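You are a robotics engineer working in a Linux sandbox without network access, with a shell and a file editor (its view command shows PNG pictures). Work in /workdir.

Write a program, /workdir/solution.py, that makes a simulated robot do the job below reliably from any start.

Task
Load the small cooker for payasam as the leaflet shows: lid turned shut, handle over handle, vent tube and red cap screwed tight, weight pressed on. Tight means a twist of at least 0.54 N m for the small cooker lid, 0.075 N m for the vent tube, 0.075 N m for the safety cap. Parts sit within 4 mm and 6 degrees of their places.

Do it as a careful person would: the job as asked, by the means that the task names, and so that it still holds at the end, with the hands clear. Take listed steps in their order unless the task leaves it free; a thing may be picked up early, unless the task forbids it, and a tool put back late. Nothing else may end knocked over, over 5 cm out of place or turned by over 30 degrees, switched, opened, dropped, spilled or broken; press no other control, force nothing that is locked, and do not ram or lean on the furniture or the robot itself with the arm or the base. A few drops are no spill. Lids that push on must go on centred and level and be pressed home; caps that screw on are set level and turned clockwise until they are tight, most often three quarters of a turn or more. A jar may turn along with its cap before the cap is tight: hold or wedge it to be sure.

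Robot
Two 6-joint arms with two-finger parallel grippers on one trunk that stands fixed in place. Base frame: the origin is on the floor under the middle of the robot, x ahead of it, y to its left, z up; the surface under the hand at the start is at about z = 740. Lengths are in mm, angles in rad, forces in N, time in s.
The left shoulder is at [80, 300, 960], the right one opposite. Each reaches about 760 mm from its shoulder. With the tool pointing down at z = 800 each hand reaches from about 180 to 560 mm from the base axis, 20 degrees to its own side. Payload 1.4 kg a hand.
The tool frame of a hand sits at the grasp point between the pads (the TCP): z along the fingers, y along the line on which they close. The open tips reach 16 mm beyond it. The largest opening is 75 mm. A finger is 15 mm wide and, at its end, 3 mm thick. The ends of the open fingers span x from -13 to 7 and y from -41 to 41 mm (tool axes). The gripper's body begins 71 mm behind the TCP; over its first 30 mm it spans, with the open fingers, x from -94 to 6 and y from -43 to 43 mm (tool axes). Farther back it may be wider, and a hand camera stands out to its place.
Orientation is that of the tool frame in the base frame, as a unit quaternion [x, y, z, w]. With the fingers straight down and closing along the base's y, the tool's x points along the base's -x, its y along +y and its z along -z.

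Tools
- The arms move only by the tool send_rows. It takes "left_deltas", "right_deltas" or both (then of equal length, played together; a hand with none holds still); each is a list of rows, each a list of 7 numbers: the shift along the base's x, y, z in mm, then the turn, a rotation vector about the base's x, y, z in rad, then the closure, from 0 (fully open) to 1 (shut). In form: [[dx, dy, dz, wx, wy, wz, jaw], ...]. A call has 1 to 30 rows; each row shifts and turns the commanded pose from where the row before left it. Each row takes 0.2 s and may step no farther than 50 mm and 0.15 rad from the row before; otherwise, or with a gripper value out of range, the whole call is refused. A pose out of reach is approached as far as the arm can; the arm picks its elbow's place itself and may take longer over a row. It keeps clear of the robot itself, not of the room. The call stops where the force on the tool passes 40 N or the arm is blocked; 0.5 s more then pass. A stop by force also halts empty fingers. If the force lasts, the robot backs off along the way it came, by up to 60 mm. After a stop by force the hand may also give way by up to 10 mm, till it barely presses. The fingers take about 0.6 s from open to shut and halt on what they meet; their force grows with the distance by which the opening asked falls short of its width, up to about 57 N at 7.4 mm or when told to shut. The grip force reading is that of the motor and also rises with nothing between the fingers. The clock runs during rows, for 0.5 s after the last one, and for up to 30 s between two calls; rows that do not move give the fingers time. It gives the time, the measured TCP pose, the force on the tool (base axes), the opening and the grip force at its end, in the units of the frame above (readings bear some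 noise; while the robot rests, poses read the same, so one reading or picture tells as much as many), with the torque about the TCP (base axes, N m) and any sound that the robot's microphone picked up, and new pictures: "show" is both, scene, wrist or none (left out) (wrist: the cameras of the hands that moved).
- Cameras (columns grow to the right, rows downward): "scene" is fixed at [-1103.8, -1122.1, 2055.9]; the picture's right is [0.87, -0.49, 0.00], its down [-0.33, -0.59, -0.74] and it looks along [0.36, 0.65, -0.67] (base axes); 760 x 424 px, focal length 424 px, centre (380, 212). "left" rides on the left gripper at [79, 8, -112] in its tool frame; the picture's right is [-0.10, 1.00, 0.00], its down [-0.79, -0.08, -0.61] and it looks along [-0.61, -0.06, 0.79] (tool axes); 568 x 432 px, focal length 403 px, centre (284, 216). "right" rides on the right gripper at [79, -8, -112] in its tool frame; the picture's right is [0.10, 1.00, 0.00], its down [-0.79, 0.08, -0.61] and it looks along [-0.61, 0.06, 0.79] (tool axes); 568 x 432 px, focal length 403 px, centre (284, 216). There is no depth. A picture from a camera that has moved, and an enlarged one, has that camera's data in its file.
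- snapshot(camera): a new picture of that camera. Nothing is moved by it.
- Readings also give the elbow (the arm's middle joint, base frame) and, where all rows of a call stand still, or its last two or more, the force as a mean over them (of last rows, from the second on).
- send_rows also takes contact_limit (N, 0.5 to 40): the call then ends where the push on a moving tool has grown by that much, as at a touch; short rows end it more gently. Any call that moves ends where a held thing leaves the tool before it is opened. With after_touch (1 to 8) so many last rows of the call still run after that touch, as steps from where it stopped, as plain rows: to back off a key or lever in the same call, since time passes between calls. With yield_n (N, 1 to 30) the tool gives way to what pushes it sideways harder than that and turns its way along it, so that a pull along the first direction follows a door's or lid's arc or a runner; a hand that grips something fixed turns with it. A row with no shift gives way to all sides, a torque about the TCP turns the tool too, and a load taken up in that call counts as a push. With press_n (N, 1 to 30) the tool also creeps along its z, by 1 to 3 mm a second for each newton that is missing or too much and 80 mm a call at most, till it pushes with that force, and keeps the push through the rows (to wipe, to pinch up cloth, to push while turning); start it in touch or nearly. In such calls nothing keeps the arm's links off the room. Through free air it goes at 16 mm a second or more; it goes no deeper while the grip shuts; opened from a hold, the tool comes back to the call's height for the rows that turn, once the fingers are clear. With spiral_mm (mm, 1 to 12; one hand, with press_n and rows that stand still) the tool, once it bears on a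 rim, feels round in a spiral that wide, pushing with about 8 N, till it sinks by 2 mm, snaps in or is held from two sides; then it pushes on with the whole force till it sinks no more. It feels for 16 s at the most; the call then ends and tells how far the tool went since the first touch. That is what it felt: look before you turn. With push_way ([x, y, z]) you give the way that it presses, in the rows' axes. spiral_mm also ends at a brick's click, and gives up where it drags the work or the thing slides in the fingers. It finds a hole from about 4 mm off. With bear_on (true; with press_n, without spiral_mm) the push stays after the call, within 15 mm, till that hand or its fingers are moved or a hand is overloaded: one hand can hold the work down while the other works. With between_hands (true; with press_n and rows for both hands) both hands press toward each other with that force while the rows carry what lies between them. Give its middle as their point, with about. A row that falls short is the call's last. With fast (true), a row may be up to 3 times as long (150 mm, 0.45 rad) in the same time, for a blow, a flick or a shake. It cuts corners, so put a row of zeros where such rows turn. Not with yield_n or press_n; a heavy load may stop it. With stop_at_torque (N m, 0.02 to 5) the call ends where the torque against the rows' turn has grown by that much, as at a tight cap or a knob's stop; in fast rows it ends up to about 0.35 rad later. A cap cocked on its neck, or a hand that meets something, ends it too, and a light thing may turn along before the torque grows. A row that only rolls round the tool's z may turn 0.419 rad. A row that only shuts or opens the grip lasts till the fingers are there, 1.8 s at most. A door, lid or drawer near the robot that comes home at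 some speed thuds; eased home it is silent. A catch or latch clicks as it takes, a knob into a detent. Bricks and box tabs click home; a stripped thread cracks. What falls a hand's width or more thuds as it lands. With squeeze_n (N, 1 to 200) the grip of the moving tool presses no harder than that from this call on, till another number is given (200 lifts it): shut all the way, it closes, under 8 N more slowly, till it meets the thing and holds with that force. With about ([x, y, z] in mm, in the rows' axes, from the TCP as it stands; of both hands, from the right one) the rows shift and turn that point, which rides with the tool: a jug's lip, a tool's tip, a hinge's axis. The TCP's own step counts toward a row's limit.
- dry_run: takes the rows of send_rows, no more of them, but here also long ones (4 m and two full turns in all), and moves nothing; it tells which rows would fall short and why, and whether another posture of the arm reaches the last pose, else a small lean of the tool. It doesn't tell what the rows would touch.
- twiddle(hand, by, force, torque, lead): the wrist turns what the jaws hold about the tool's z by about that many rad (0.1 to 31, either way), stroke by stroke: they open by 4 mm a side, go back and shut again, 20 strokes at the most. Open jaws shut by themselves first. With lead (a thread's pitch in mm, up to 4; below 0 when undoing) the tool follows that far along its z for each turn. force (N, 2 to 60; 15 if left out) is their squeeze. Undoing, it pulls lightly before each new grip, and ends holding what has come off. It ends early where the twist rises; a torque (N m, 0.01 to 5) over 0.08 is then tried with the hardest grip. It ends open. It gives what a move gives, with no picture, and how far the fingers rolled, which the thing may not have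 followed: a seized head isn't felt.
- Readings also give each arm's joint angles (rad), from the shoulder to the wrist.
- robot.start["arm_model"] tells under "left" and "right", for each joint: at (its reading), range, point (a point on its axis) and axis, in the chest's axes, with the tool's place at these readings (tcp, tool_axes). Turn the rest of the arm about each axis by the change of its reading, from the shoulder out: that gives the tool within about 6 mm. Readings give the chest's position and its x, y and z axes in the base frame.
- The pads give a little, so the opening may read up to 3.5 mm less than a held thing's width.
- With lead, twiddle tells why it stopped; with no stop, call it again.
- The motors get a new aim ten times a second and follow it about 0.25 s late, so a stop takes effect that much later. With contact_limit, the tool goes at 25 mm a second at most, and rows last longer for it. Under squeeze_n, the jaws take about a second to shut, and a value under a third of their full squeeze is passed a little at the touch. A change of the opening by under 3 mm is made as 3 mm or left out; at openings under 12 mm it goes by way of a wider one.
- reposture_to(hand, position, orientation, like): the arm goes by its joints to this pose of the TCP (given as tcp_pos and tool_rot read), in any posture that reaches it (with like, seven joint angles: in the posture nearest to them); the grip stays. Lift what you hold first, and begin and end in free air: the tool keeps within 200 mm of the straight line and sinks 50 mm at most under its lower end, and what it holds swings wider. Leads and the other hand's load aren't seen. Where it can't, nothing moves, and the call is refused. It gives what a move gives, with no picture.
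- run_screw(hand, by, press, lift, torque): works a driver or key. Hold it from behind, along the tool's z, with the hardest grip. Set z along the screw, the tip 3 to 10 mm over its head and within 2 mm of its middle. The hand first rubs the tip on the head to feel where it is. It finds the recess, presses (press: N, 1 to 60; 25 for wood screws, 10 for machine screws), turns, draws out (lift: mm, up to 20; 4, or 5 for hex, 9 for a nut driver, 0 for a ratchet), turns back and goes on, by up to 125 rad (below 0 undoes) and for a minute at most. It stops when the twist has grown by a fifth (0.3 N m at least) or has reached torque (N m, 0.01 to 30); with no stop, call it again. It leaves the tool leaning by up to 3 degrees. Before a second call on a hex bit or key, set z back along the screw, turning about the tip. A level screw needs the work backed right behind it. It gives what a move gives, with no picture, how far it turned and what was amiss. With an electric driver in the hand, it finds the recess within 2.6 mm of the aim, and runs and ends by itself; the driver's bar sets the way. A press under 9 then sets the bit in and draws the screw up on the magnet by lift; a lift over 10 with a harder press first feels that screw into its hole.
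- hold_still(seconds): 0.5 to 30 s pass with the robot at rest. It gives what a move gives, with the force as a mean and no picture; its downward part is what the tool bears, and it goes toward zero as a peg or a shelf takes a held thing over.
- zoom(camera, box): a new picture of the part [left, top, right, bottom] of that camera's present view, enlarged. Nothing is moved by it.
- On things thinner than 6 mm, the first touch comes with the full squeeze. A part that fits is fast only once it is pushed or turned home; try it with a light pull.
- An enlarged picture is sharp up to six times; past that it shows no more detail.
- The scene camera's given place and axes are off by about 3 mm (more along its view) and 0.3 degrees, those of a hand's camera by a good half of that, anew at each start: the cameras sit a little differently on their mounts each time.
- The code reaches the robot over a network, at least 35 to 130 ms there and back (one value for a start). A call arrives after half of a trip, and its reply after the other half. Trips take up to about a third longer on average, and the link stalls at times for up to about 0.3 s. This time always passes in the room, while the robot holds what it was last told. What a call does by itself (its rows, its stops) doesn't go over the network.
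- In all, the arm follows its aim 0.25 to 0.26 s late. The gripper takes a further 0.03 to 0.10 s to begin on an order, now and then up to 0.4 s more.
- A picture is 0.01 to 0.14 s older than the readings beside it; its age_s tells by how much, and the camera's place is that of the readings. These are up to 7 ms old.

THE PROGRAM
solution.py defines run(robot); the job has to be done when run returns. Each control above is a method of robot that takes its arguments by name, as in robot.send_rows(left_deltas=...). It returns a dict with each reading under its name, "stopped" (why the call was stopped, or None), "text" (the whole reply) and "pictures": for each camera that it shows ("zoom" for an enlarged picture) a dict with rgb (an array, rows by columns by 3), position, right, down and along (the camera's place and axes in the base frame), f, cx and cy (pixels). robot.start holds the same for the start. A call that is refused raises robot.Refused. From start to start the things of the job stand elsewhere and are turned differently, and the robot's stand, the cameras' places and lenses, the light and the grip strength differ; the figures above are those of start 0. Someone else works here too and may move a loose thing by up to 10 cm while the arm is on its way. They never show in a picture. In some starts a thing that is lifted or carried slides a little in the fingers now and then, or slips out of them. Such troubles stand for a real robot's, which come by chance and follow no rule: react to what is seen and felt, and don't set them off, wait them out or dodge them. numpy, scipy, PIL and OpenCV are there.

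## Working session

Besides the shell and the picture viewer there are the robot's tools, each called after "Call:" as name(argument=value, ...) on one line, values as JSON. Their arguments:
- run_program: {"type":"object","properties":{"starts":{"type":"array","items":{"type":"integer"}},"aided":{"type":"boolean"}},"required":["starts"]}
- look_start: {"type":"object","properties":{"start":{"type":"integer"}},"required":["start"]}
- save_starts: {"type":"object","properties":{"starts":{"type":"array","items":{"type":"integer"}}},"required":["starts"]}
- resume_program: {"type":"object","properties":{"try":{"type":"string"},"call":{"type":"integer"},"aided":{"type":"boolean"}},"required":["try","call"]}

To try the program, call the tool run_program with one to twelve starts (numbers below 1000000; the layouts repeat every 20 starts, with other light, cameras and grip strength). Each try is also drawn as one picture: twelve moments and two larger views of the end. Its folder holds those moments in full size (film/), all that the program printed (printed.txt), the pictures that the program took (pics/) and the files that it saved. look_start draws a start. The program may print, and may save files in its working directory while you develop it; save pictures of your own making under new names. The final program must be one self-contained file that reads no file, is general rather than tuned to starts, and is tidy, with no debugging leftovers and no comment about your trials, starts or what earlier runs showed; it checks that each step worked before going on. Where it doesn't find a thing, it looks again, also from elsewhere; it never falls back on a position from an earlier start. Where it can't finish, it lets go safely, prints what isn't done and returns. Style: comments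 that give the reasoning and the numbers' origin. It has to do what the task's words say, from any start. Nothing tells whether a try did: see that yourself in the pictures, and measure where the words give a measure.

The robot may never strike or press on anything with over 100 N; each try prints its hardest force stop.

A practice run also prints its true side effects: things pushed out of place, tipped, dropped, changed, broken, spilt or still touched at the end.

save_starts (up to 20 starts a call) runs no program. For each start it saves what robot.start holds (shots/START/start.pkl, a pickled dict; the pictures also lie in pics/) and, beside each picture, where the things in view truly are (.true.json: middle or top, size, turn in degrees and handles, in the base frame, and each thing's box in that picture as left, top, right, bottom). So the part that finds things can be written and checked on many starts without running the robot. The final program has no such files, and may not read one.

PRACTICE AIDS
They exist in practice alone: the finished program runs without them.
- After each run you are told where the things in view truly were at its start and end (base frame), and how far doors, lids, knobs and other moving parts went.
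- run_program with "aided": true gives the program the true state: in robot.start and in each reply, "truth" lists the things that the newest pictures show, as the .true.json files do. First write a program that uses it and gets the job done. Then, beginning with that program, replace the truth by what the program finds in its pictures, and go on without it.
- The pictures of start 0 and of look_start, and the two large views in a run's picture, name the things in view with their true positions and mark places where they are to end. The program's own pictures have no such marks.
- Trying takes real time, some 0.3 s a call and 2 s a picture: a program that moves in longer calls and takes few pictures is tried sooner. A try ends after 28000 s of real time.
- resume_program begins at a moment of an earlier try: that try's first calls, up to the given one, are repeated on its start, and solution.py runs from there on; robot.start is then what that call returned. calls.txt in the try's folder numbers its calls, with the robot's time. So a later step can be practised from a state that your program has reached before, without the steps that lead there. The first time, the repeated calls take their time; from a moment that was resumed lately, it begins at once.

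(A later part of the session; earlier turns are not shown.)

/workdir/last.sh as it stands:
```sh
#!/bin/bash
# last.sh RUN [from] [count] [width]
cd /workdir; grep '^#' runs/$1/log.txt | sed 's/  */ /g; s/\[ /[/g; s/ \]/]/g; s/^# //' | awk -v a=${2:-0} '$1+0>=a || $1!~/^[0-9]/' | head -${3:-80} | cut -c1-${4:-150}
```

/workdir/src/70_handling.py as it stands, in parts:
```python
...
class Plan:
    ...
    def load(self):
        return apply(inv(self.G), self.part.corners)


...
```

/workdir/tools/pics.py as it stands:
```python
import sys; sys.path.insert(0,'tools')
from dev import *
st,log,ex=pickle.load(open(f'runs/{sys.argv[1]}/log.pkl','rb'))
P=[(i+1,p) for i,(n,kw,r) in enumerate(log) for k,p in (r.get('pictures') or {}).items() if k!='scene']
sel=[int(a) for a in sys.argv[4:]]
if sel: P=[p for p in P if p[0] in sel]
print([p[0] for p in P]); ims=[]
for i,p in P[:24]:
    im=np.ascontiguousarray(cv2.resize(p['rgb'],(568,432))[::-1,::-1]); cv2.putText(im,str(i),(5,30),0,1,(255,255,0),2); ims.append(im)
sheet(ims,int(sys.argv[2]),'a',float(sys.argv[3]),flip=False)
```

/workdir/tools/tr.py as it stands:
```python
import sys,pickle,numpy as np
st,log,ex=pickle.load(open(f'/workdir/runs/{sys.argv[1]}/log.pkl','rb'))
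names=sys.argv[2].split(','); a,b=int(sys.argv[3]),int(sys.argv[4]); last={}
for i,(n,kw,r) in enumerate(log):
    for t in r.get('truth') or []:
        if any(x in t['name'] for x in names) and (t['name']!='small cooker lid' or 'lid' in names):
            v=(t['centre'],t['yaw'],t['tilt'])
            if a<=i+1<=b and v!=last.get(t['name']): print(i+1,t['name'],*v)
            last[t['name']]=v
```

```bash
cd /workdir && for s in "54 314 321" "50 601 607" "56 321 328" "68 504 510"; do set -- $s; echo == $1; python3 - $1 $2 $3 <<'E'
import sys,pickle,numpy as np
st,log,ex=pickle.load(open(f'/workdir/runs/046_start{sys.argv[1]}/log.pkl','rb'))
for i in range(int(sys.argv[2])-1,int(sys.argv[3])):
    n,kw,r=log[i]; T={t['name']:t for t in r.get('truth') or []}; l=T.get('small cooker lid')
    print(i+1,{k:(len(v) if k.endswith('deltas') else v) for k,v in kw.items()},r['left_tcp_pos'],r['left_contact_force'],r['left_gripper_width'],l and (l['centre'],l['yaw'],l['tilt'],l['foot_top_z']),r['stopped'] or '')
E
done
```

```text
== 54
314 {'left_deltas': 2} [429.5, 13.0, 939.3] [3.2, -2.0, -2.3] 6.8 ([378.0, 10.0, 908.0], 172.0, 0, [883.0, 933.0]) 
315 {'left_deltas': 2} [427.3, 8.8, 938.9] [-2.1, 0.7, -3.4] 6.8 ([376.0, 6.0, 908.0], 171.0, 0, [883.0, 933.0]) 
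316 {'left_deltas': 2} [426.3, 7.6, 937.6] [-1.3, 1.6, -3.0] 6.8 ([376.0, 6.0, 907.0], 171.0, 0, [881.0, 933.0]) 
317 {'left_deltas': 3, 'contact_limit': 10} [425.9, 8.4, 923.5] [1.0, -0.4, -2.7] 6.8 ([375.0, 6.0, 892.0], 171.0, 0, [866.0, 918.0]) 
318 {'left_deltas': 4, 'contact_limit': 10} [427.2, 8.5, 916.8] [1.4, -0.3, -2.1] 6.8 ([376.0, 6.0, 886.0], 171.0, 0, [860.0, 911.0]) 
319 {'left_deltas': 4, 'contact_limit': 10} [426.7, 8.5, 908.5] [1.3, -1.2, -6.2] 6.8 ([376.0, 6.0, 877.0], 172.0, 0, [852.0, 902.0]) 
320 {'left_deltas': 3, 'contact_limit': 10} [426.7, 8.5, 907.4] [2.7, -1.3, 3.1] 6.8 ([376.0, 6.0, 877.0], 172.0, 0, [852.0, 902.0]) 
321 {'left_deltas': 1} [427.1, 7.8, 907.2] [0.7, 0.0, 0.6] 22.8 ([376.0, 6.0, 877.0], 172.0, 0, [852.0, 902.0]) 
== 50
601 {'left_deltas': 2} [345.6, -138.6, 934.5] [2.0, -2.0, -2.7] 6.8 ([295.0, -137.0, 900.0], 170.0, 1, [873.0, 928.0]) 
602 {'left_deltas': 2} [344.5, -140.4, 938.9] [1.6, -1.7, -2.3] 6.8 ([295.0, -139.0, 904.0], 170.0, 0, [879.0, 930.0]) 
603 {'left_deltas': 3, 'contact_limit': 10} [343.7, -137.9, 928.7] [2.5, -2.3, -1.5] 6.8 ([293.0, -137.0, 894.0], 170.0, 0, [868.0, 920.0]) 
604 {'left_deltas': 5, 'contact_limit': 10} [345.1, -138.5, 917.9] [-0.3, 1.0, -3.1] 6.8 ([295.0, -137.0, 884.0], 170.0, 1, [857.0, 910.0]) 
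605 {'left_deltas': 4, 'contact_limit': 10} [345.3, -138.6, 910.5] [0.1, 0.4, -1.2] 6.8 ([295.0, -138.0, 877.0], 170.0, 0, [852.0, 902.0]) 
606 {'left_deltas': 4, 'contact_limit': 10} [344.8, -139.1, 909.6] [-2.9, 5.4, 2.9] 6.8 ([295.0, -138.0, 877.0], 170.0, 0, [852.0, 902.0]) 
607 {'left_deltas': 1} [345.4, -138.2, 910.3] [0.4, -0.3, -0.1] 22.8 ([295.0, -138.0, 877.0], 170.0, 0, [852.0, 902.0]) 
== 56
321 {'left_deltas': 2} [344.5, -115.3, 940.4] [-3.1, 2.6, -4.9] 6.7 ([299.0, -104.0, 905.0], 170.0, 0, [879.0, 930.0]) 
322 {'left_deltas': 2} [344.0, -114.4, 939.3] [2.4, -2.4, -2.1] 6.7 ([298.0, -103.0, 902.0], 170.0, 0, [877.0, 928.0]) 
323 {'left_deltas': 2, 'contact_limit': 10} [343.3, -114.3, 932.3] [2.7, -1.9, -2.4] 6.7 ([298.0, -103.0, 895.0], 170.0, 0, [870.0, 921.0]) 
324 {'left_deltas': 5, 'contact_limit': 10} [343.8, -114.6, 918.9] [2.6, -2.1, -3.0] 6.7 ([298.0, -104.0, 882.0], 170.0, 0, [856.0, 908.0]) 
325 {'left_deltas': 3, 'contact_limit': 10} [343.0, -115.0, 914.9] [1.6, -1.7, -2.8] 6.7 ([298.0, -104.0, 878.0], 169.0, 1, [851.0, 905.0]) 
326 {'left_deltas': 4, 'contact_limit': 10} [343.2, -115.7, 912.1] [-2.4, 4.2, 1.4] 6.7 ([298.0, -105.0, 877.0], 170.0, 0, [852.0, 902.0]) 
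327 {'left_deltas': 1} [343.8, -115.0, 913.0] [0.3, 0.4, 0.0] 22.7 ([298.0, -105.0, 877.0], 170.0, 0, [852.0, 902.0]) 
328 {'left_deltas': 5} [344.4, -119.4, 926.2] [-0.6, 0.3, -0.9] 22.7 ([298.0, -105.0, 877.0], 170.0, 0, [852.0, 902.0]) 
== 68
504 {'left_deltas': 2} [375.8, -103.7, 947.0] [-1.3, 1.2, -3.1] 6.7 ([332.0, -95.0, 903.0], 172.0, 6, [860.0, 946.0]) 
505 {'left_deltas': 2} [375.0, -103.2, 942.7] [2.2, -3.1, -2.6] 6.7 ([331.0, -95.0, 898.0], 172.0, 6, [856.0, 940.0]) 
506 {'left_deltas': 3, 'contact_limit': 10} [377.1, -106.4, 936.1] [3.2, -3.1, -1.4] 6.7 ([332.0, -97.0, 894.0], 171.0, 2, [862.0, 926.0]) 
507 {'left_deltas': 5, 'contact_limit': 10} [375.1, -104.3, 924.4] [-0.1, -0.8, -3.0] 6.7 ([329.0, -93.0, 886.0], 172.0, 3, [853.0, 920.0]) 
508 {'left_deltas': 4, 'contact_limit': 10} [373.8, -103.0, 916.9] [1.5, -2.1, 3.0] 6.7 ([328.0, -93.0, 877.0], 171.0, 0, [852.0, 902.0]) 
509 {'left_deltas': 4, 'contact_limit': 10} [374.3, -102.6, 916.7] [-1.3, -0.4, 0.9] 6.7 ([328.0, -93.0, 877.0], 171.0, 0, [852.0, 902.0]) stopped in row 4 (left hand): the force on the tool changed by as much as was asked; the commanded pose now lies on the row's line, as far along as the tool got
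510 {'left_deltas': 4, 'contact_limit': 18} [374.4, -102.5, 915.5] [0.0, -0.3, 8.0] 6.7 ([328.0, -93.0, 877.0], 171.0, 0, [852.0, 902.0]) 
```

```bash
cd /workdir && cat > /tmp/e1.py <<'E'
import numpy as np
def run(robot):
    def say(tag,r):
        T={t['name']:t for t in r.get('truth') or []}; l=T.get('small cooker lid'); c=T.get('small cooker')
        print(tag,'z',r['left_tcp_pos'][2],'Fz',r['left_contact_force'][2],'Mz',r['left_ft_torque'][2],l and (l['centre'][2],l['yaw']),c and (c['centre'][2],c['yaw']))
    def go(tag,rows,**k): say(tag,robot.send_rows(left_deltas=rows,show='both',**k))
    for k in range(7): go('turn',[[0,0,0,0,0,-0.06,1]]*2)
E
cp /tmp/e1.py solution.py
```

```text
(no output)
```

Call:
resume_program(try="046_start54", call=320, aided=true)

```text
start 54: the program ran to its end; ended at 678 s after 7 calls; force stops 0; side effects: sc lid is still touched; picture: runs/047_start54/film.png
truly, at the start (base frame, mm): small cooker middle [539.0, 12.0, 801.0], turned -180.0 degrees; cooker grid middle [622.0, 205.0, 753.0], turned 92.0 degrees; dal pan middle [460.0, -165.0, 762.0], turned 90.0 degrees; jaggery pan middle [610.0, -165.0, 762.0], turned 90.0 degrees; pan cover middle [462.0, 199.0, 757.0], turned 92.0 degrees; rubber gasket middle [535.0, -405.0, 749.0], turned 90.0 degrees; small cooker lid middle [533.0, 399.0, 769.0], turned -88.0 degrees; safety cap middle [414.0, -367.0, 751.0], turned 132.0 degrees; whistle weight middle [419.0, -289.0, 756.0], turned -3.0 degrees; green tray middle [535.0, -305.0, 746.0], turned -90.0 degrees; green tray middle [536.0, 342.0, 746.0], turned -88.0 degrees
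truly, at the end (base frame, mm): small cooker middle [390.0, 26.0, 801.0], turned 142.0 degrees; small cooker lid middle [383.0, 24.0, 877.0], turned 149.0 degrees; vent tube middle [732.0, -245.0, 750.0], turned 89.0 degrees; safety cap middle [414.0, -367.0, 751.0], turned 132.0 degrees; whistle weight middle [419.0, -287.0, 757.0], turned 87.0 degrees; green tray middle [535.0, -305.0, 746.0], turned -90.0 degrees; green tray middle [536.0, 342.0, 746.0], turned -88.0 degrees; cooker leaflet middle [848.0, 19.0, 873.0], turned -96.0 degrees
turn z 907.7 Fz 0.8 Mz 0.08 (877.0, 166.0) (801.0, 142.0)
turn z 908.1 Fz -0.2 Mz 0.09 (877.0, 160.0) (801.0, 142.0)
turn z 908.4 Fz 1.6 Mz 0.09 (877.0, 154.0) (801.0, 142.0)
turn z 909.0 Fz 2.5 Mz 0.13 (877.0, 150.0) (801.0, 142.0)
turn z 909.4 Fz 0.6 Mz 0.11 (877.0, 149.0) (801.0, 142.0)
turn z 909.8 Fz 5.1 Mz 0.08 (877.0, 149.0) (801.0, 142.0)
turn z 909.8 Fz 4.0 Mz 0.05 (877.0, 149.0) (801.0, 142.0)
```

```bash
cd /workdir && cat > /tmp/e2.py <<'E'
import numpy as np
def run(robot):
    def say(tag,r):
        T={t['name']:t for t in r.get('truth') or []}; l=T.get('small cooker lid'); c=T.get('small cooker')
        print(tag,'F',r['left_contact_force'],l and (l['centre'][2],l['yaw']),c and (c['centre'][2],c['yaw'])); return r
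    def go(tag,rows,**k): return say(tag,robot.send_rows(left_deltas=rows,show='both',**k))
    r=robot.start; j=1-34/75
    for k in range(8):
        p=r['left_tcp_pos']
        r=go('turn',[[0,0,0,0,0,-0.035,j]]*2,about=[427-p[0],8-p[1],0])
E
cp /tmp/e2.py solution.py
```

```text
(no output)
```

Call:
resume_program(try="046_start54", call=338, aided=true)

```text
start 54: the program ran to its end; ended at 719 s after 8 calls; force stops 0; side effects: sc lid is still touched; picture: runs/048_start54/film.png
truly, at the start (base frame, mm): small cooker middle [539.0, 12.0, 801.0], turned -180.0 degrees; cooker grid middle [622.0, 205.0, 753.0], turned 92.0 degrees; dal pan middle [460.0, -165.0, 762.0], turned 90.0 degrees; jaggery pan middle [610.0, -165.0, 762.0], turned 90.0 degrees; pan cover middle [462.0, 199.0, 757.0], turned 92.0 degrees; rubber gasket middle [535.0, -405.0, 749.0], turned 90.0 degrees; small cooker lid middle [533.0, 399.0, 769.0], turned -88.0 degrees; safety cap middle [414.0, -367.0, 751.0], turned 132.0 degrees; whistle weight middle [419.0, -289.0, 756.0], turned -3.0 degrees; green tray middle [535.0, -305.0, 746.0], turned -90.0 degrees; green tray middle [536.0, 342.0, 746.0], turned -88.0 degrees
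truly, at the end (base frame, mm): small cooker middle [390.0, 26.0, 801.0], turned 142.0 degrees; small cooker lid middle [402.0, 42.0, 877.0], turned 118.0 degrees; vent tube middle [732.0, -245.0, 750.0], turned 89.0 degrees; safety cap middle [414.0, -367.0, 751.0], turned 132.0 degrees; whistle weight middle [419.0, -287.0, 757.0], turned 87.0 degrees; green tray middle [536.0, 342.0, 746.0], turned -88.0 degrees; green tray middle [535.0, -305.0, 746.0], turned -90.0 degrees
turn F [0.7, -1.4, 0.2] (877.0, 146.0) (801.0, 142.0)
turn F [1.0, -1.4, -0.5] (877.0, 142.0) (801.0, 142.0)
turn F [1.1, -1.5, -0.2] (877.0, 139.0) (801.0, 142.0)
turn F [-1.7, 0.3, 0.0] (877.0, 134.0) (801.0, 142.0)
turn F [-1.5, 0.6, -0.2] (877.0, 130.0) (801.0, 142.0)
turn F [-1.9, 0.0, 0.4] (877.0, 126.0) (801.0, 142.0)
turn F [-0.7, 0.3, -0.8] (877.0, 122.0) (801.0, 142.0)
turn F [-2.2, -0.1, 0.6] (877.0, 118.0) (801.0, 142.0)
```

```bash
cd /workdir && sed -n 62,209p src/20_arm.py
```

```text
    return pose(u @ v, [79, 8 * s, -112.3])


class Hand:
    """One arm. Its callers deal in true poses; the errors of the readings are undone here."""

    def __init__(self, rig, side):
        self.rig, self.side = rig, side
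        self.offsets = np.zeros(6)   # true joint angles less those read
        self.stand = np.eye(4)       # how the whole arm is tilted and shifted against its readings
        self.drift = 0.0             # the share of that in height which was found after the calibration
        self.mount = camera_mount(side)
        self.jaw = 0.0
        self.whole = None            # the newest picture that is not enlarged

    def read(self, name):
        return np.array(self.rig.reply[f"{self.side}_{name}"], float)

    @property
    def width(self):
        return float(self.read("gripper_width"))

    @property
    def force(self):
        return self.read("contact_force")

    @property
    def read_pose(self):
        return pose(Rotation.from_quat(self.read("tool_rot")).as_matrix(), self.read("tcp_pos"))

    @property
    def joints(self):
        return inverse(self.side, self.read_pose)

    @property
    def tool(self):
        return self.tool_at(self.joints)

    def tool_at(self, q):
        return self.stand @ forward(self.side, q + self.offsets + sag(q))

    def correct_height(self, error):
        """Takes note that the tool is that much lower than reckoned. In all that is never over 7 mm."""
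        change = np.clip(self.drift - error, -7, 7) - self.drift
        self.drift, self.stand = self.drift + change, raised(self.stand, change)

    def joints_for(self, T):
        q = inverse(self.side, inv(self.stand) @ T) - self.offsets
        return q - sag(q)

    def margin(self, T):
        """Least distance (rad) of a joint from its stop at the pose T; negative if out of reach.

        A nearly straight elbow is as bad as a stop, so 125 mm of reach in hand count as one radian.
        """
        q = self.joints_for(T)
        in_hand = (UPPER_ARM + FOREARM) * (1 - np.cos((q[..., 2] - ELBOW_ZERO) / 2))
        return np.minimum(np.minimum(q - Q_MIN, Q_MAX - q).min(-1), in_hand / 125)

    def rows(self, path):
        """Rows that lead from the present readings through the true poses of path.

        They add to the robot's last aim, so each call makes up for what friction left over from the one before.
        """
        rows, last = [], self.read_pose
        for T in path:
            for step in line(last, forward(self.side, self.joints_for(T)), 48.0, 0.145):
                rows.append([*np.concatenate(gap(last, step)).tolist(), self.jaw])
                last = step
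        return rows

    def send(self, rows, **options):
        """Plays rows; gives the reason why they were cut short, or None."""
        for k in range(0, len(rows), 30):
            reply = self.rig.call("send_rows", **{self.side + "_deltas": rows[k:k + 30]}, **options)
            if reply["stopped"] or "out of reach" in reply["text"]:
                return reply["stopped"] or "out of reach"
        return None

    def rest(self, rows=1):
        return [[0.0] * 6 + [self.jaw]] * rows

    def follow(self, path, **options):
        return self.send(self.rows(path), **options)

    def move(self, T, step=30.0, **options):
        """A straight move. A last row at rest lets the lagging arm arrive before it is read."""
        return self.follow([*line(self.tool, T, step), T], **options)

    def settle(self, T, within=0.6, tries=3):
        """Friction leaves the arm a millimetre or two off its aim: nudge it until it reads right."""
        for _ in range(tries):
            d, w = gap(self.tool, T)
            if norm(d) < within and norm(w) < within * DEG:
                break
            self.move(T)
        return norm(gap(self.tool, T)[0])

    def sink(self, depth):
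        """Lowers the aim by depth, whatever is in the way, and gives how far the tool has followed."""
        before, count = self.tool[2, 3], int(abs(depth) / 2) + 1
        self.send([[0, 0, -depth / count, 0, 0, 0, self.jaw]] * count + self.rest())
        return before - self.tool[2, 3]

    def slide(self, way, **options):
        """Shifts the aim by a short way. Correcting that by the readings would wind the soft arm up, and it would overshoot."""
        self.send(self.rest(3) + [[*(way / 6).tolist(), 0, 0, 0, self.jaw]] * 6 + self.rest(2), **options)

    def open_to(self, width):
        self.jaw = float(np.clip(1 - width / FULL_OPENING, 0, 1))
        self.send(self.rest())

    def grip(self, force=200):
        self.jaw = 1.0
        self.send(self.rest(3), squeeze_n=force)
        return self.width

    def look(self):
        """A picture after a row at rest, so that the arm has stopped creeping and the readings go with it."""
        self.send(self.rest(), show="wrist")
        self.whole = self.rig.reply["pictures"][self.side]
        return View(self, self.whole)

    def zoom(self, centre, radius):
        """An enlarged view of a ball in space; six times is as far as the detail goes."""
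        local = apply(inv(self.tool @ self.mount), centre)
        whole = self.whole
        rows, columns = whole["rgb"].shape[:2]
        half = np.clip(whole["f"] * radius / local[2], rows / 12, rows / 2) * np.array([columns / rows, 1])
        middle = np.clip(whole["f"] * local[:2] / local[2] + [whole["cx"], whole["cy"]], half, [columns, rows] - half)
        box = [int(round(v)) for v in (*(middle - half), *(middle + half))]
        return View(self, self.rig.robot.zoom(camera=self.side, box=box)["pictures"]["zoom"])


class Rig:
    """The robot with its newest readings."""

    def __init__(self, robot):
        self.robot, self.reply = robot, robot.start
        self.left, self.right = Hand(self, "left"), Hand(self, "right")
        self.hands = (self.left, self.right)

    def call(self, control, **arguments):
        self.reply = getattr(self.robot, control)(**arguments)
        return self.reply

    def other(self, hand):
        return self.right if hand is self.left else self.left
```

```bash
cd /workdir && for s in 54 50 53 56 67 68; do echo == $s $(./last.sh 046_start$s 0 3000 150 | grep -E "twist .* 40 M" | awk '{print $3,$(NF-5)=="M"?$(NF-4):$7}' | head -14| tr '\n' ';');  echo "   all:" $(./last.sh 046_start$s 0 3000 150 | grep -E "twist " | grep -v " 40 M"| awk '{print $7}' | head -40| tr '\n' ' ');  echo "   grips:" $(./last.sh 046_start$s 0 3000 150 | grep -E " grip 3[0-9]" | awk '{print $3}' | head -6 | tr '\n' ' '); done; grep -E "^1(09[0-9]|10[0-9]) " runs/046_start54/log.txt | grep -E "torque|squeeze" | cut -c1-330;  ./last.sh 046_start54 1080 22 150
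```

```text
== 54 vent 0.19;red 0.18;red 0.31;red 0.38;red 0.3;red 0.31;red 0.31;red 0.33;red 0.3;red 0.29;red 0.34;red 0.28;red 0.27;red 0.27;
   all: 0.01 -0.02 0.04 0.01 0.04 0.03 0.01 0.07 0.01 0.01 0.04 0.02 0.01 0.0 0.04 0.01 0.07 0.08 0.08 0.07 0.05 0.05 0.05 0.11 0.06 0.06 0.08 0.09 0.11 0.06 0.07 0.07 0.08 0.09 0.1 0.1 0.07 -0.01 0.1
   grips: 30.7 32.5 30.3 32.7 30.5 32.7
== 50 vent 0.32;red 0.23;
   all: 0.02 0.02 0.05 0.03 0.04 0.01 0.03 0.04 0.04 0.04 0.06 0.05
   grips: 31.0 34.8 31.5
== 53 vent 0.26;red 0.25;red 0.39;
   all: 0.02 0.03 0.04 0.01 0.01 0.04 0.04 0.04 0.03 0.0 0.0 0.0 0.08
   grips: 31.4 36.5 34.6
== 56 vent 0.32;red 0.04;red 0.36;
   all: 0.01 0.04 0.04 0.01 0.03 0.04 0.01 0.04 0.02 0.01 0.03 0.04
   grips: 31.1 37.2
== 67 vent 0.23;red 0.3;red 0.27;
   all: 0.02 0.04 0.03 0.08 0.0 0.06 -0.01 0.03 0.0 0.03 0.05 0.05 0.04 0.09
   grips: 31.1 37.5 31.3
== 68 vent 0.35;red 0.02;red 0.31;red 0.37;
   all: -0.01 0.01 0.05 0.01 0.02 0.07 0.01 0.03 0.02 0.06 0.03 0.06 0.08
   grips: 31.6 39.4
1092 t2125.9 send_rows right {'right_deltas': 3, 'squeeze_n': 200} p[455.0, -54.5, 908.4] F[-1.4, -1.0, 0.7] M[-0.12, -0.06, 0.01] w18.9 g52.5  
1093 t2128.7 send_rows right {'right_deltas': 7, 'stop_at_torque': 0.45} p[451.5, -53.0, 907.7] F[1.9, 0.7, 3.3] M[-0.03, 0.01, 0.31] w18.7 g52.5  
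1081 lower 0.8 [1. 0.3 0.1]
1083 fit on_post red cap r s0.78 n93 d[-0.59 -1.02 -0.7] tilt0.4 err[3.74 1.92 0.8]
1083 fit on_post shape r s0.16 n23 d[-1.13 4.05 -1.2] tilt0.0 
1083 on_post red cap 0.25 TRUE[22.55 -47.29 161.] y-134 t0 TRUE[431.45 3.29 740.] y130 t0
1085 grip 19.2 [-1.2 -0.5 -0.6]
1088 twist red cap 140 M 0.07 TRUE[22.55 -47.29 161.] y-134 t0
1090 fit on_post red cap r s0.83 n101 d[0.76 -1.77 -0.96] tilt0.2 err[4.7 0.44 0.54]
1090 fit on_post shape r s0.21 n29 d[0.39 3.08 -1.12] tilt0.0 
1090 on_post red cap 0.25 TRUE[22.55 -47.29 161.] y-134 t0 TRUE[431.45 3.29 740.] y130 t0
1092 grip 18.9 [-1.4 -1. 0.7]
1095 twist red cap 40 M 0.31 TRUE[20.55 -48.29 161.] y-136 t0
1101 fit fit_level lid l s0.63 n137 d[-19.05 -4.89 -0.27] tilt0.0 err[2.12 1.32 -0.27]
1101 fit fit_level lid l s0.76 n157 d[-0.04 0.07 0.1] tilt0.0 err[2.08 1.4 -0.17]
1102 fit on_post red cap l s0.72 n51 d[-0.62 0.05 -1.78] tilt0.1 err[1.31 0.88 -0.28]
1102 fit on_post shape l s0.15 n17 d[0.19 -1.14 0.84] tilt0.0 
1102 on_post red cap 0.25 TRUE[20.55 -48.29 161.] y-136 t0 TRUE[431.45 3.29 740.] y130 t0
1105 fit fit_level lid l s0.76 n158 d[0.11 -0.73 -0.03] tilt0.0 err[1.75 0.7 -0.03]
1106 fit on_post red cap l s0.80 n97 d[0.07 -0.36 -2.33] tilt0.3 err[1.41 -0.33 -0.83]
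1106 fit on_post shape l s0.20 n28 d[1.12 -1.42 0.34] tilt0.0 
1106 on_post red cap 0.25 TRUE[20.55 -48.29 161.] y-136 t0 TRUE[431.45 3.29 740.] y130 t0
1110 fit fit_level lid r s0.74 n118 d[2.93 3.58 0.41] tilt0.0 err[4.72 4.04 0.41]
1113 lower 2.0 [1.1 0.2 0.9]
```

```bash
cd /workdir && ./last.sh 046_start61 0 3000 190 | grep -v "fit_holes" | sed -n '/plan grid/,$p' | head -64; python3 tools/tr.py 046_start61 "grid" 0 600 | head -50
```

```text
78 plan grid left 1.35 pick[572. 64. 771.] z[0.41 0.11 -0.91] place[417. -114. 795.] z[0.39 -0.26 -0.88] w3
81 fit fit_level grid l s0.96 n66 d[2.31 0.73 0.08] tilt0.0 err[6.49 -1.59 0.08]
81 fit measure grid l s0.96 n66 d[2.54 0.65 -0.09] tilt0.3 err[6.72 -1.67 -0.09]
85 fit fit_level grid l s0.00 n0 d[-0. 0. -0.01] tilt0.0 err[6.49 -1.59 -0.01]
85 fit measure grid l s0.00 n0 d[-0. 0. -0.01] tilt0.0 err[6.49 -1.59 -0.01]
85 TROUBLE the grid is not where it was
90 fit fit_level cooker r s0.77 n179 d[0.09 0.4 -0.47] tilt0.0 err[5.6 0.22 -0.47]
90 fit inspect grid r s0.05 n4 d[-2.25 1.42 -0.76] tilt0.9 err[-210.95 -146.8 -0.76]
90 fit inspect grid r s0.08 n6 d[-30.42 7.92 -0.77] tilt10.0 err[-239.11 -140.3 -0.77]
90 inspect grid False
94 fit fit_level grid r s0.96 n72 d[-0.98 0.56 2.47] tilt0.0 err[5.51 -1.02 2.47]
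94 fit measure grid r s0.96 n72 d[-0.74 0.66 2.29] tilt0.4 err[5.75 -0.93 2.29]
94 plan grid left 1.33 pick[584. 67. 771.] z[0.42 0.04 -0.91] place[418. -114. 795.] z[0.39 -0.26 -0.88] w3
98 fit fit_level grid l s0.96 n68 d[1.95 -1.2 -0.06] tilt0.0 err[7.46 -2.23 -0.06]
98 fit measure grid l s0.96 n68 d[2.27 -1.35 -0.29] tilt0.4 err[7.79 -2.37 -0.29]
100 fit fit_level grid l s0.96 n68 d[-1.36 -1.66 0.05] tilt0.0 err[6.1 -3.89 0.05]
100 fit measure grid l s0.96 n68 d[-1.03 -1.8 -0.16] tilt0.4 err[6.43 -4.03 -0.16]
104 fit fit_level grid l s0.93 n70 d[-0.84 -0.12 0.63] tilt0.0 err[5.26 -4.01 0.63]
104 fit measure grid l s0.93 n70 d[-0.45 -0.33 0.38] tilt0.5 err[5.64 -4.22 0.38]
107 lower 0.5 [2. -0.9 3.9]
108 grip 1.6 [-1.6 1.3 0.7]
110 fit regard grid l s0.91 n68 d[-1.49 4.05 -11.83] tilt10.3 err[6. -1.04 0.76]
111 TROUBLE the left hand was stopped on its way (stopped in row 30 (left hand): the held thing left the tool; the commanded pose is now the measured one)
150 large grid None
150 large dal pan s0.64 err[1.56 1.49 0.97]
150 large jaggery pan s0.63 err[2.28 -0.79 -0.55]
150 large pan cover s0.84 err[2.39 2.55 0.23]
150 large gasket s0.80 err[2.17 0.87 1.]
150 large lid s0.69 err[-0.27 -1.59 -3.13]
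154 small vent tube
154 small weight s0.69 n123 tilt90 err [3.73 -0.29 3.03]
159 small vent tube s0.77 n186 tilt90 err [5.31 1.31 2.19]
163 small red cap
167 fit fit_level cooker r s0.80 n184 d[0.4 -0.17 -1.77] tilt0.0 err[6. 0.05 -1.77]
167 fit inspect grid r s0.03 n2 d[0.94 -9.37 -1.08] tilt1.6 err[-131.35 -154.76 742.92]
167 fit inspect grid r s0.09 n6 d[-30.22 1. 1.88] tilt30.6 err[-162.51 -144.39 745.88]
167 inspect grid False
172 fit fit_level grid l s0.11 n8 d[10.95 -2.11 -0.08] tilt0.0 err[-177.04 28.57 743.92]
172 fit measure grid l s0.08 n6 d[11.67 -0.34 7.65] tilt15.8 err[-176.32 30.34 751.65]
172 large grid None
172 large grid None
172 large grid None
172 large grid None
210 large grid None
210 large grid s0.64 err[-101.05 -789.26 774.8]
213 fit fit_level grid r s0.16 n12 d[1.11 6.43 8.56] tilt41.3 err[-99.94 -782.83 783.36]
213 fit measure grid r s0.35 n26 d[-4.98 -8.42 -6.71] tilt43.3 err[-106.03 -797.68 768.09]
213 large grid None
213 large grid None
213 large grid None
213 large grid None
251 large grid None
251 large grid s0.59 err[-102.19 -779.75 784.3]
254 fit fit_level grid r s0.21 n16 d[6.77 -11.35 -11.4] tilt41.0 err[-95.42 -791.09 772.91]
254 fit measure grid r s0.35 n26 d[6.57 -11.77 -11.54] tilt37.7 err[-95.61 -791.52 772.77]
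292 large grid None
292 large grid None
292 large grid s0.67 err[164.53 -776.35 735.17]
295 fit fit_level grid r s0.21 n16 d[6.67 2.07 2.81] tilt33.5 err[171.2 -774.28 737.97]
295 fit measure grid r s0.29 n22 d[-6.28 1.45 1.99] tilt35.0 err[158.25 -774.91 737.16]
333 large grid None
333 large grid None
333 large grid s0.72 err[173.57 -784.33 730.66]
333 TROUBLE the grid is nowhere to be seen
1 cooker grid [583.0, 10.0, 753.0] 86.0 0
108 cooker grid [584.0, 9.0, 753.0] 84.0 0
109 cooker grid [577.0, 13.0, 779.0] 84.0 11
111 cooker grid [298.0, 12.0, 754.0] -38.0 15
112 cooker grid [570.0, -23.0, 49.0] -174.0 142
113 cooker grid [507.0, 7.0, 9.0] 150.0 180
```

```bash
cd /workdir && sed -n 1,135p src/55_finding.py; python3 tools/pics.py 046_start61 3 0.8 81 85 104
```

```text
# ---------------------------------------------------------------- finding things from above

CELL = 2.0
MAP = np.stack(np.meshgrid(np.arange(120, 900, CELL), np.arange(-860, 640, CELL), 0, indexing="ij"), -1)[:, :, 0]
SPIN = pose(Rz(np.arange(0, 360, 10) * DEG))
# The share of its edges that a fit needs to count as found. Shapes laid on the wrong thing stay under 0.35.
FOUND = 0.4


def borne_out(found, least=FOUND, handle=False):
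    """Whether a fit is to be trusted. A pot's circles fit at any turn, so a handle in view has to fit, too."""
    far = found.hits[norm((found.points - found.place)[:, :2]) > 97]
    return found.support > least and found.count >= 25 and (far.mean() > 0.25 if len(far) >= 10 else not handle)


def peaks(score, count, apart):
    """Places on the map of the highest local maxima, with their scores."""
    size = int(apart / CELL) | 1
    i, j = np.nonzero((score == cv2.dilate(score, np.ones((size, size)))) & (score > 0))
    return [(MAP[i[k], j[k]], score[i[k], j[k]]) for k in np.argsort(-score[i, j])[:count]]


def circle_score(views, radii, z):
    """For each place on the map, how well level circles round it at the height z lie on edges."""
    along, seen = np.zeros(MAP.shape[:2] + (2,), np.float32), np.zeros(MAP.shape[:2], np.float32)
    for view in views:
        uv = view.project(MAP + UP * z)
        free = cv2.erode(sample(view.free, uv), np.ones((3, 3))) * (norm(MAP + UP * z - view.eye) < 650)
        root = np.sqrt(sample(blurred(view.rgb, 1.0), uv) + 4)
        gx, gy = cv2.Scharr(root, -1, 0, 1) / 32, cv2.Scharr(root, -1, 1, 0) / 32
        xx, yy, xy = (gx * gx).sum(2), (gy * gy).sum(2), (gx * gy).sum(2)
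        along += np.dstack([xx - yy, 2 * xy]) * (free / (xx + yy + 0.6))[..., None]
        seen += free
    span = np.arange(-100, 101, CELL)
    x, y = np.meshgrid(span, span, indexing="ij")
    band = sum(np.exp(-((np.hypot(x, y) - radius) / 2) ** 2) for radius in radii)
    band, twice = band / band.sum(), 2 * np.arctan2(y, x)
    total = cv2.filter2D(along[..., 0], -1, band * np.cos(twice)) + cv2.filter2D(along[..., 1], -1, band * np.sin(twice))
    return total / (cv2.filter2D(seen, -1, band) + 0.3)


def face_of(view, centre):
    """What a round thing's face looks like: "yellow", "brown", "holed", "plain" or None."""
    points = centre + np.concatenate([ring(radius, 0, 2.0)[:, 0] for radius in range(20, 47, 3)])
    uv = view.project(points[view.sees(points)])
    if len(uv) < 100:
        return None
    red, green, blue = np.median(sample(view.rgb, uv), 0) + 1
    if blue < 0.65 * red:  # green lies 0.7 of the way from blue to red in dal, 0.35 in jaggery
        return "yellow" if green - blue > 0.53 * (red - blue) else "brown"
    if green > 1.25 * red:
        return None
    # The grid's holes make the brightness vary by 0.3 or more; plain steel stays under 0.15.
    grey, scale = view.rgb.sum(2), view.pixels_per_mm(centre)
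    detail = sample(blurred(grey, 1.2 * scale), uv) / (sample(blurred(grey, 4 * scale), uv) + 10)
    return "holed" if np.ptp(np.percentile(detail, (10, 90))) > 0.2 else "plain"


def looks_like(part, view, top):
    """Whether the face under the middle of a rim is the part's. The grid is told by its holes when it is fitted."""
    return part.face in (None, "holed") or face_of(view, top - UP * 6) == part.face


def best_of(edges, poses, views, blur_mm, measure=View.agreement):
    """The one of the poses at which the edges lie best on those in the views, and its score."""
    points, tangents = apply(poses, edges[:, 0]), edges[:, 1] @ poses[:, :3, :3].swapaxes(1, 2)
    score = sum(measure(view, points, tangents, blur_mm).mean(1) for view in views)
    return poses[score.argmax()], score.max()


def fit_holes(view, guess, shifts, turns, about, hidden):
    """Fits the grid by its holes, as fit would by edges. They show as dark spots, while its rims are faint."""
    grey, scale = view.rgb.sum(2), view.pixels_per_mm(guess[:3, 3])
    dark = view.free * (1 - blurred(grey, 1.7 * scale) / (blurred(grey, 4 * scale) + 10))
    spotted = (dark == cv2.dilate(dark, np.ones((int(6 * scale) | 1,) * 2))) & (dark > 0.06)
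    nearness = np.exp(-(cv2.distanceTransform((~spotted).astype(np.uint8), cv2.DIST_L2, 3) / (2.5 * scale)) ** 2)
    spots = cKDTree(np.vstack([np.argwhere(spotted)[:, ::-1], [-1e4, -1e4]]))
    spread = np.array([*shifts, turns[0] * DEG, turns[1] * DEG, 25 * DEG])

    def placed(x):
        """The pose for six numbers, each in units of its spread."""
        x = x * spread
        R = Rx(x[..., 3]) @ Ry(x[..., 4])
        return pose(R, about + x[..., :3] - R @ about) @ guess @ pose(Rz(x[..., 5]))

    def misses(x):
        uv = view.project(apply(placed(x), HOLES))
        return (spots.data[spots.query(uv)[1]] - uv).clip(-5 * scale, 5 * scale) / max(1.0, 0.7 * scale)

    trials, fits = np.random.default_rng(0).standard_normal((30000, 6)), []
    score = sample(nearness, view.project(apply(placed(trials), HOLES))).sum(1)
    for x in trials[np.argsort(-score)[:6]]:
        for tolerance in (2.0, 0.7):
            x = least_squares(lambda x: np.append(misses(x), 0.4 * x[:5]), x, loss="cauchy", f_scale=tolerance, max_nfev=15).x
        points = apply(placed(x), HOLES)
        seen = view.sees(points) & ~(hidden(view, points) if hidden else np.zeros(len(points), bool))
        # A hole counts as much as two points of an edge.
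        fits.append(Fit(placed(x), points[seen].repeat(2, 0), (norm(misses(x)[seen]) < 1.3).repeat(2)))
    return max(fits, key=lambda found: found.count)


def fit_part(part, view, guess, shifts, turns, about, hidden=None, shape=None):
    """Fits a part, or another shape that it has in this view."""
    if part.face == "holed":
        return fit_holes(view, guess, shifts, turns, about, hidden)
    shapes = [shape or part.shape] + ([part.slim] if part.slim and guess[2, 2] < 0.5 else [])
    return max((fit(shape, [view], guess, shifts, turns, about, hidden, 0.25 if part.small else 0.5) for shape in shapes),
               key=lambda found: found.support)


def find_large(part, views, bottom, askew, hidden):
    """A rough fit of a round part whose underside is at about the height bottom, or None."""
    z = bottom + part.circles[0][1]
    for place, score in peaks(circle_score(views, [radius for radius, _ in part.circles], z), 8, 40):
        T = pose(p=place + UP * bottom)
        if part.handled:
            T, _ = best_of(part.shape(UP * 300), T @ pose(Rz(np.arange(0, 360, 1.5) * DEG)), views, 2.0)
        outline = apply(T, part.shape(UP * 300)[:, 0])
        view = max(views, key=lambda v: (v.sees(outline) & ~hidden(v, outline)).mean() - norm(v.eye - T[:3, 3]) / 1000)
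        if score > 0.08 - 0.04 * askew and looks_like(part, view, place + UP * z):
            found = fit_part(part, view, T, *(((6, 6, 10), (9, 9, 3)) if askew else ((3, 3, 4), (0.3, 0.3, 1.5))), place + UP * z)
            if borne_out(found, 0.5 if askew else 0.3, part.handled and found.support < 0.55):
                return found
    return None


def find_small(part, view, near, floor):
    """The fit of a small part that stands or lies within some 20 mm of the place near, or None.

    On other things the steel parts' shapes reach a support of 0.46. The cap shows few edges, but nothing else is red.
    """
    shifts = np.stack(grid_of(np.arange(-21, 22, 1.5), np.arange(-21, 22, 1.5), 0), 1)
    centre = pose(p=near * [1, 1, 0] + UP * (floor + part.radius))
[81, 85, 104]
```

View /workdir/pics/a.png

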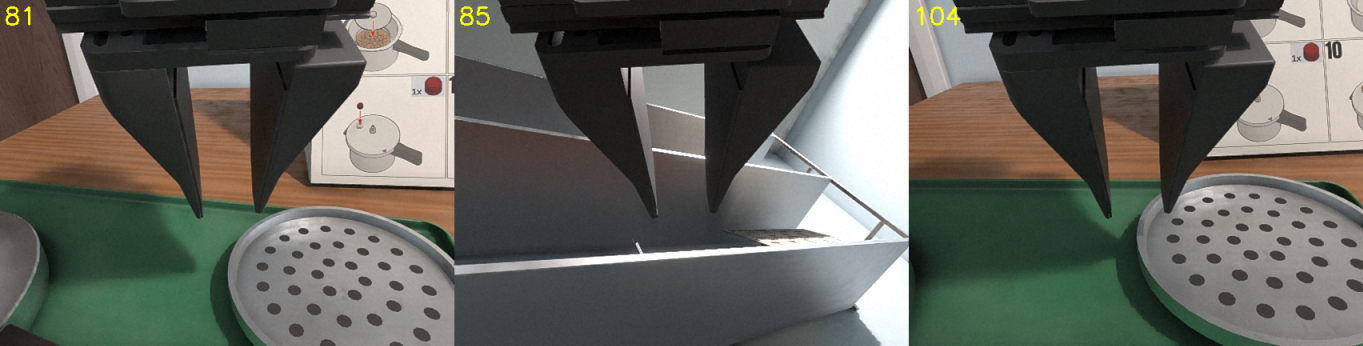

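```bash
cd /workdir && grep -E "^(8[0-8]|9[89]|10[0-4]) " runs/046_start61/log.txt | cut -c1-300; python3 - <<'E'
import pickle
st,log,ex=pickle.load(open('/workdir/runs/046_start61/log.pkl','rb'))
for i in (80,81,82,83,84): print(i+1,log[i][2]['left_tool_rot'],log[i][2]['left_joint angles'])
E
sed -n 1,61p src/20_arm.py
```

```text
80 t195.2 send_rows left {'left_deltas': 11} p[567.1, 58.1, 824.5] F[-4.1, 2.0, 0.4] M[-0.02, -0.04, 0.01] w24.0 g0.1  
81 t195.9 send_rows left {'left_deltas': 1, 'show': 'wrist'} p[567.2, 58.1, 824.6] F[-2.1, 0.6, -0.3] M[-0.01, -0.02, -0.01] w24.0 g0.1  
82 t201.2 send_rows left {'left_deltas': 22} p[550.9, 77.5, 1267.2] F[1.6, -1.5, 1.0] M[-0.01, 0.03, -0.02] w24.0 g0.0  
83 t207.0 send_rows left {'left_deltas': 26} p[550.9, 77.5, 1274.5] F[-0.3, 0.4, -0.6] M[-0.01, 0.06, 0.0] w24.0 g0.1  
84 t212.8 send_rows left {'left_deltas': 26} p[549.6, 75.7, 1270.2] F[1.3, -1.7, 0.5] M[0.06, 0.06, 0.03] w24.0 g0.0  
85 t213.6 send_rows left {'left_deltas': 1, 'show': 'wrist'} p[549.5, 75.6, 1270.2] F[0.6, -0.7, 1.3] M[-0.01, 0.0, 0.02] w24.0 g0.0  
86 t222.4 send_rows left {'left_deltas': 30} p[270.2, 407.6, 1021.3] F[-0.8, -0.1, -0.5] M[-0.02, -0.02, -0.01] w24.0 g0.1  
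87 t223.2 send_rows right {'right_deltas': 1} p[269.5, -430.6, 1012.3] F[-0.3, 0.1, 0.5] M[-0.03, 0.01, 0.02] w75.2 g0.1  
88 t229.8 send_rows right {'right_deltas': 30} p[327.5, -137.6, 1008.1] F[-1.9, -1.6, -1.0] M[0.02, 0.01, -0.01] w75.2 g0.1  
98 t256.1 send_rows left {'left_deltas': 1, 'show': 'wrist'} p[576.6, 63.4, 823.8] F[-3.3, 1.3, -0.2] M[-0.01, 0.01, 0.01] w24.0 g0.0  
99 t257.8 send_rows left {'left_deltas': 4} p[579.7, 60.6, 802.0] F[-3.2, 1.7, 0.7] M[-0.03, 0.05, -0.02] w24.0 g0.0  
100 t258.6 send_rows left {'left_deltas': 1, 'show': 'wrist'} p[579.7, 60.5, 802.1] F[-2.2, 1.5, 0.4] M[-0.02, 0.03, -0.01] w24.0 g0.0  
101 t259.9 send_rows left {'left_deltas': 2} p[577.1, 61.5, 798.3] F[2.8, -1.3, -0.6] M[0.02, 0.01, -0.02] w24.0 g0.0  
102 t260.9 send_rows left {'left_deltas': 2} p[579.2, 58.9, 802.8] F[1.8, -1.1, -0.1] M[0.0, 0.02, 0.0] w24.0 g0.1  
103 t261.9 send_rows left {'left_deltas': 2} p[575.9, 59.4, 800.1] F[3.1, -1.7, 0.2] M[0.0, 0.04, -0.01] w24.0 g0.1  
104 t262.6 send_rows left {'left_deltas': 1, 'show': 'wrist'} p[575.9, 59.4, 800.1] F[4.2, -1.4, 0.3] M[0.01, -0.02, -0.03] w24.0 g0.0  
81 [-0.118, 0.966, 0.008, 0.232] [0.476, 1.07, 0.0, 0.843, 0.843, 1.84, 0.668]
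82 [0.283, 0.539, -0.07, 0.79] [0.403, 0.093, 0.0, 1.634, -0.419, 1.407, -0.351]
83 [0.296, 0.529, -0.067, 0.793] [0.394, 0.096, 0.0, 1.611, -0.412, 1.377, -0.372]
84 [0.29, 0.53, -0.068, 0.794] [0.405, 0.094, 0.0, 1.634, -0.435, 1.395, -0.365]
85 [0.291, 0.53, -0.069, 0.794] [0.405, 0.094, 0.0, 1.634, -0.435, 1.395, -0.365]


# ---------------------------------------------------------------- the arms

# Link lengths and joint ranges as robot.start["arm_model"] gives them. The six angles are
# counted alike for both arms: yaw, shoulder, elbow, wrist pitch, wrist swing, roll.
SHOULDER = {"left": np.array([60.0, 300.0, 960.0]), "right": np.array([60.0, -300.0, 960.0])}
UPPER_ARM, FOREARM, WRIST, ELBOW_ZERO = 264.0, 252.3, 73.9, 0.240
WRIST_IN_TOOL = np.array([-44.0, 0.0, -166.4])
Q_MIN = np.array([-2.58, -1.535, 0.035, -1.535, -1.535, -2.059])
Q_MAX = np.array([2.58, 2.059, 3.054, 1.535, 1.535, 2.059])
FULL_OPENING = 75.0


def links(side, q):
    """Places of the elbow, the wrist's pitch joint and the wrist's centre."""
    yaw, shoulder, elbow, wrist = np.moveaxis(q[..., :4, None], -2, 0)
    out = heading(yaw[..., 0])
    points = [SHOULDER[side] + 20 * out]
    for length, lean in (UPPER_ARM, shoulder), (FOREARM, shoulder + elbow - ELBOW_ZERO), (WRIST, shoulder + elbow + wrist):
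        points.append(points[-1] + length * (np.sin(lean) * out + np.cos(lean) * UP))
    return points[1:]


def forward(side, q):
    """Tool pose at the joint angles q."""
    R = Rz(q[..., 0]) @ Ry(q[..., 1:4].sum(-1) - np.pi) @ Rx(q[..., 4]) @ Rz(q[..., 5]) @ DOWN
    return pose(R, links(side, q)[2] - R @ WRIST_IN_TOOL)


def inverse(side, T):
    """Joint angles for a tool pose. Beyond the reach the elbow angle comes out negative."""
    wrist = T[..., :3, :3] @ WRIST_IN_TOOL + T[..., :3, 3] - SHOULDER[side]
    yaw = bearing(wrist)
    M = Rz(-yaw) @ T[..., :3, :3]
    side_swing = np.arcsin(np.clip(M[..., 1, 2], -1, 1))
    pitch = np.arctan2(-M[..., 0, 2], -M[..., 2, 2])
    roll = bearing((Rx(-side_swing) @ Ry(-pitch) @ M @ DOWN)[..., 0])
    out = norm(wrist[..., :2]) + WRIST * np.sin(pitch) - 20
    up = wrist[..., 2] + WRIST * np.cos(pitch)
    cosine = (out ** 2 + up ** 2 - UPPER_ARM ** 2 - FOREARM ** 2) / (2 * UPPER_ARM * FOREARM)
    bend = np.arccos(np.clip(cosine, -1, 1))
    shoulder = np.arctan2(out, up) - np.arctan2(FOREARM * np.sin(bend), UPPER_ARM + FOREARM * np.cos(bend))
    elbow = bend + ELBOW_ZERO
    return np.stack([yaw, shoulder, np.where(cosine < 0.99, elbow, -cosine),
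                     pitch + np.pi - shoulder - elbow, side_swing, roll], -1)


def sag(q):
    """How far shoulder and wrist give under the arm's own weight (fitted to camera poses)."""
    give, pitch = np.zeros_like(q), np.sin(q[..., 1:4].sum(-1))
    reach = UPPER_ARM * np.sin(q[..., 1]) + FOREARM * np.sin(q[..., 1] + q[..., 2] - ELBOW_ZERO) + WRIST * pitch
    give[..., 1], give[..., 3], give[..., 4] = 0.67 * reach / 400, 0.84 * pitch, -0.76 * np.sin(q[..., 4])
    return give * DEG


def camera_mount(side):
    """The hand camera's nominal pose in the tool frame (from the task's figures)."""
    s = 1 if side == "left" else -1
    u, _, v = np.linalg.svd([[-0.097 * s, -0.7872, -0.609], [0.9953, -0.077 * s, -0.0595 * s],
                             [0, -0.6118, 0.791]])
```

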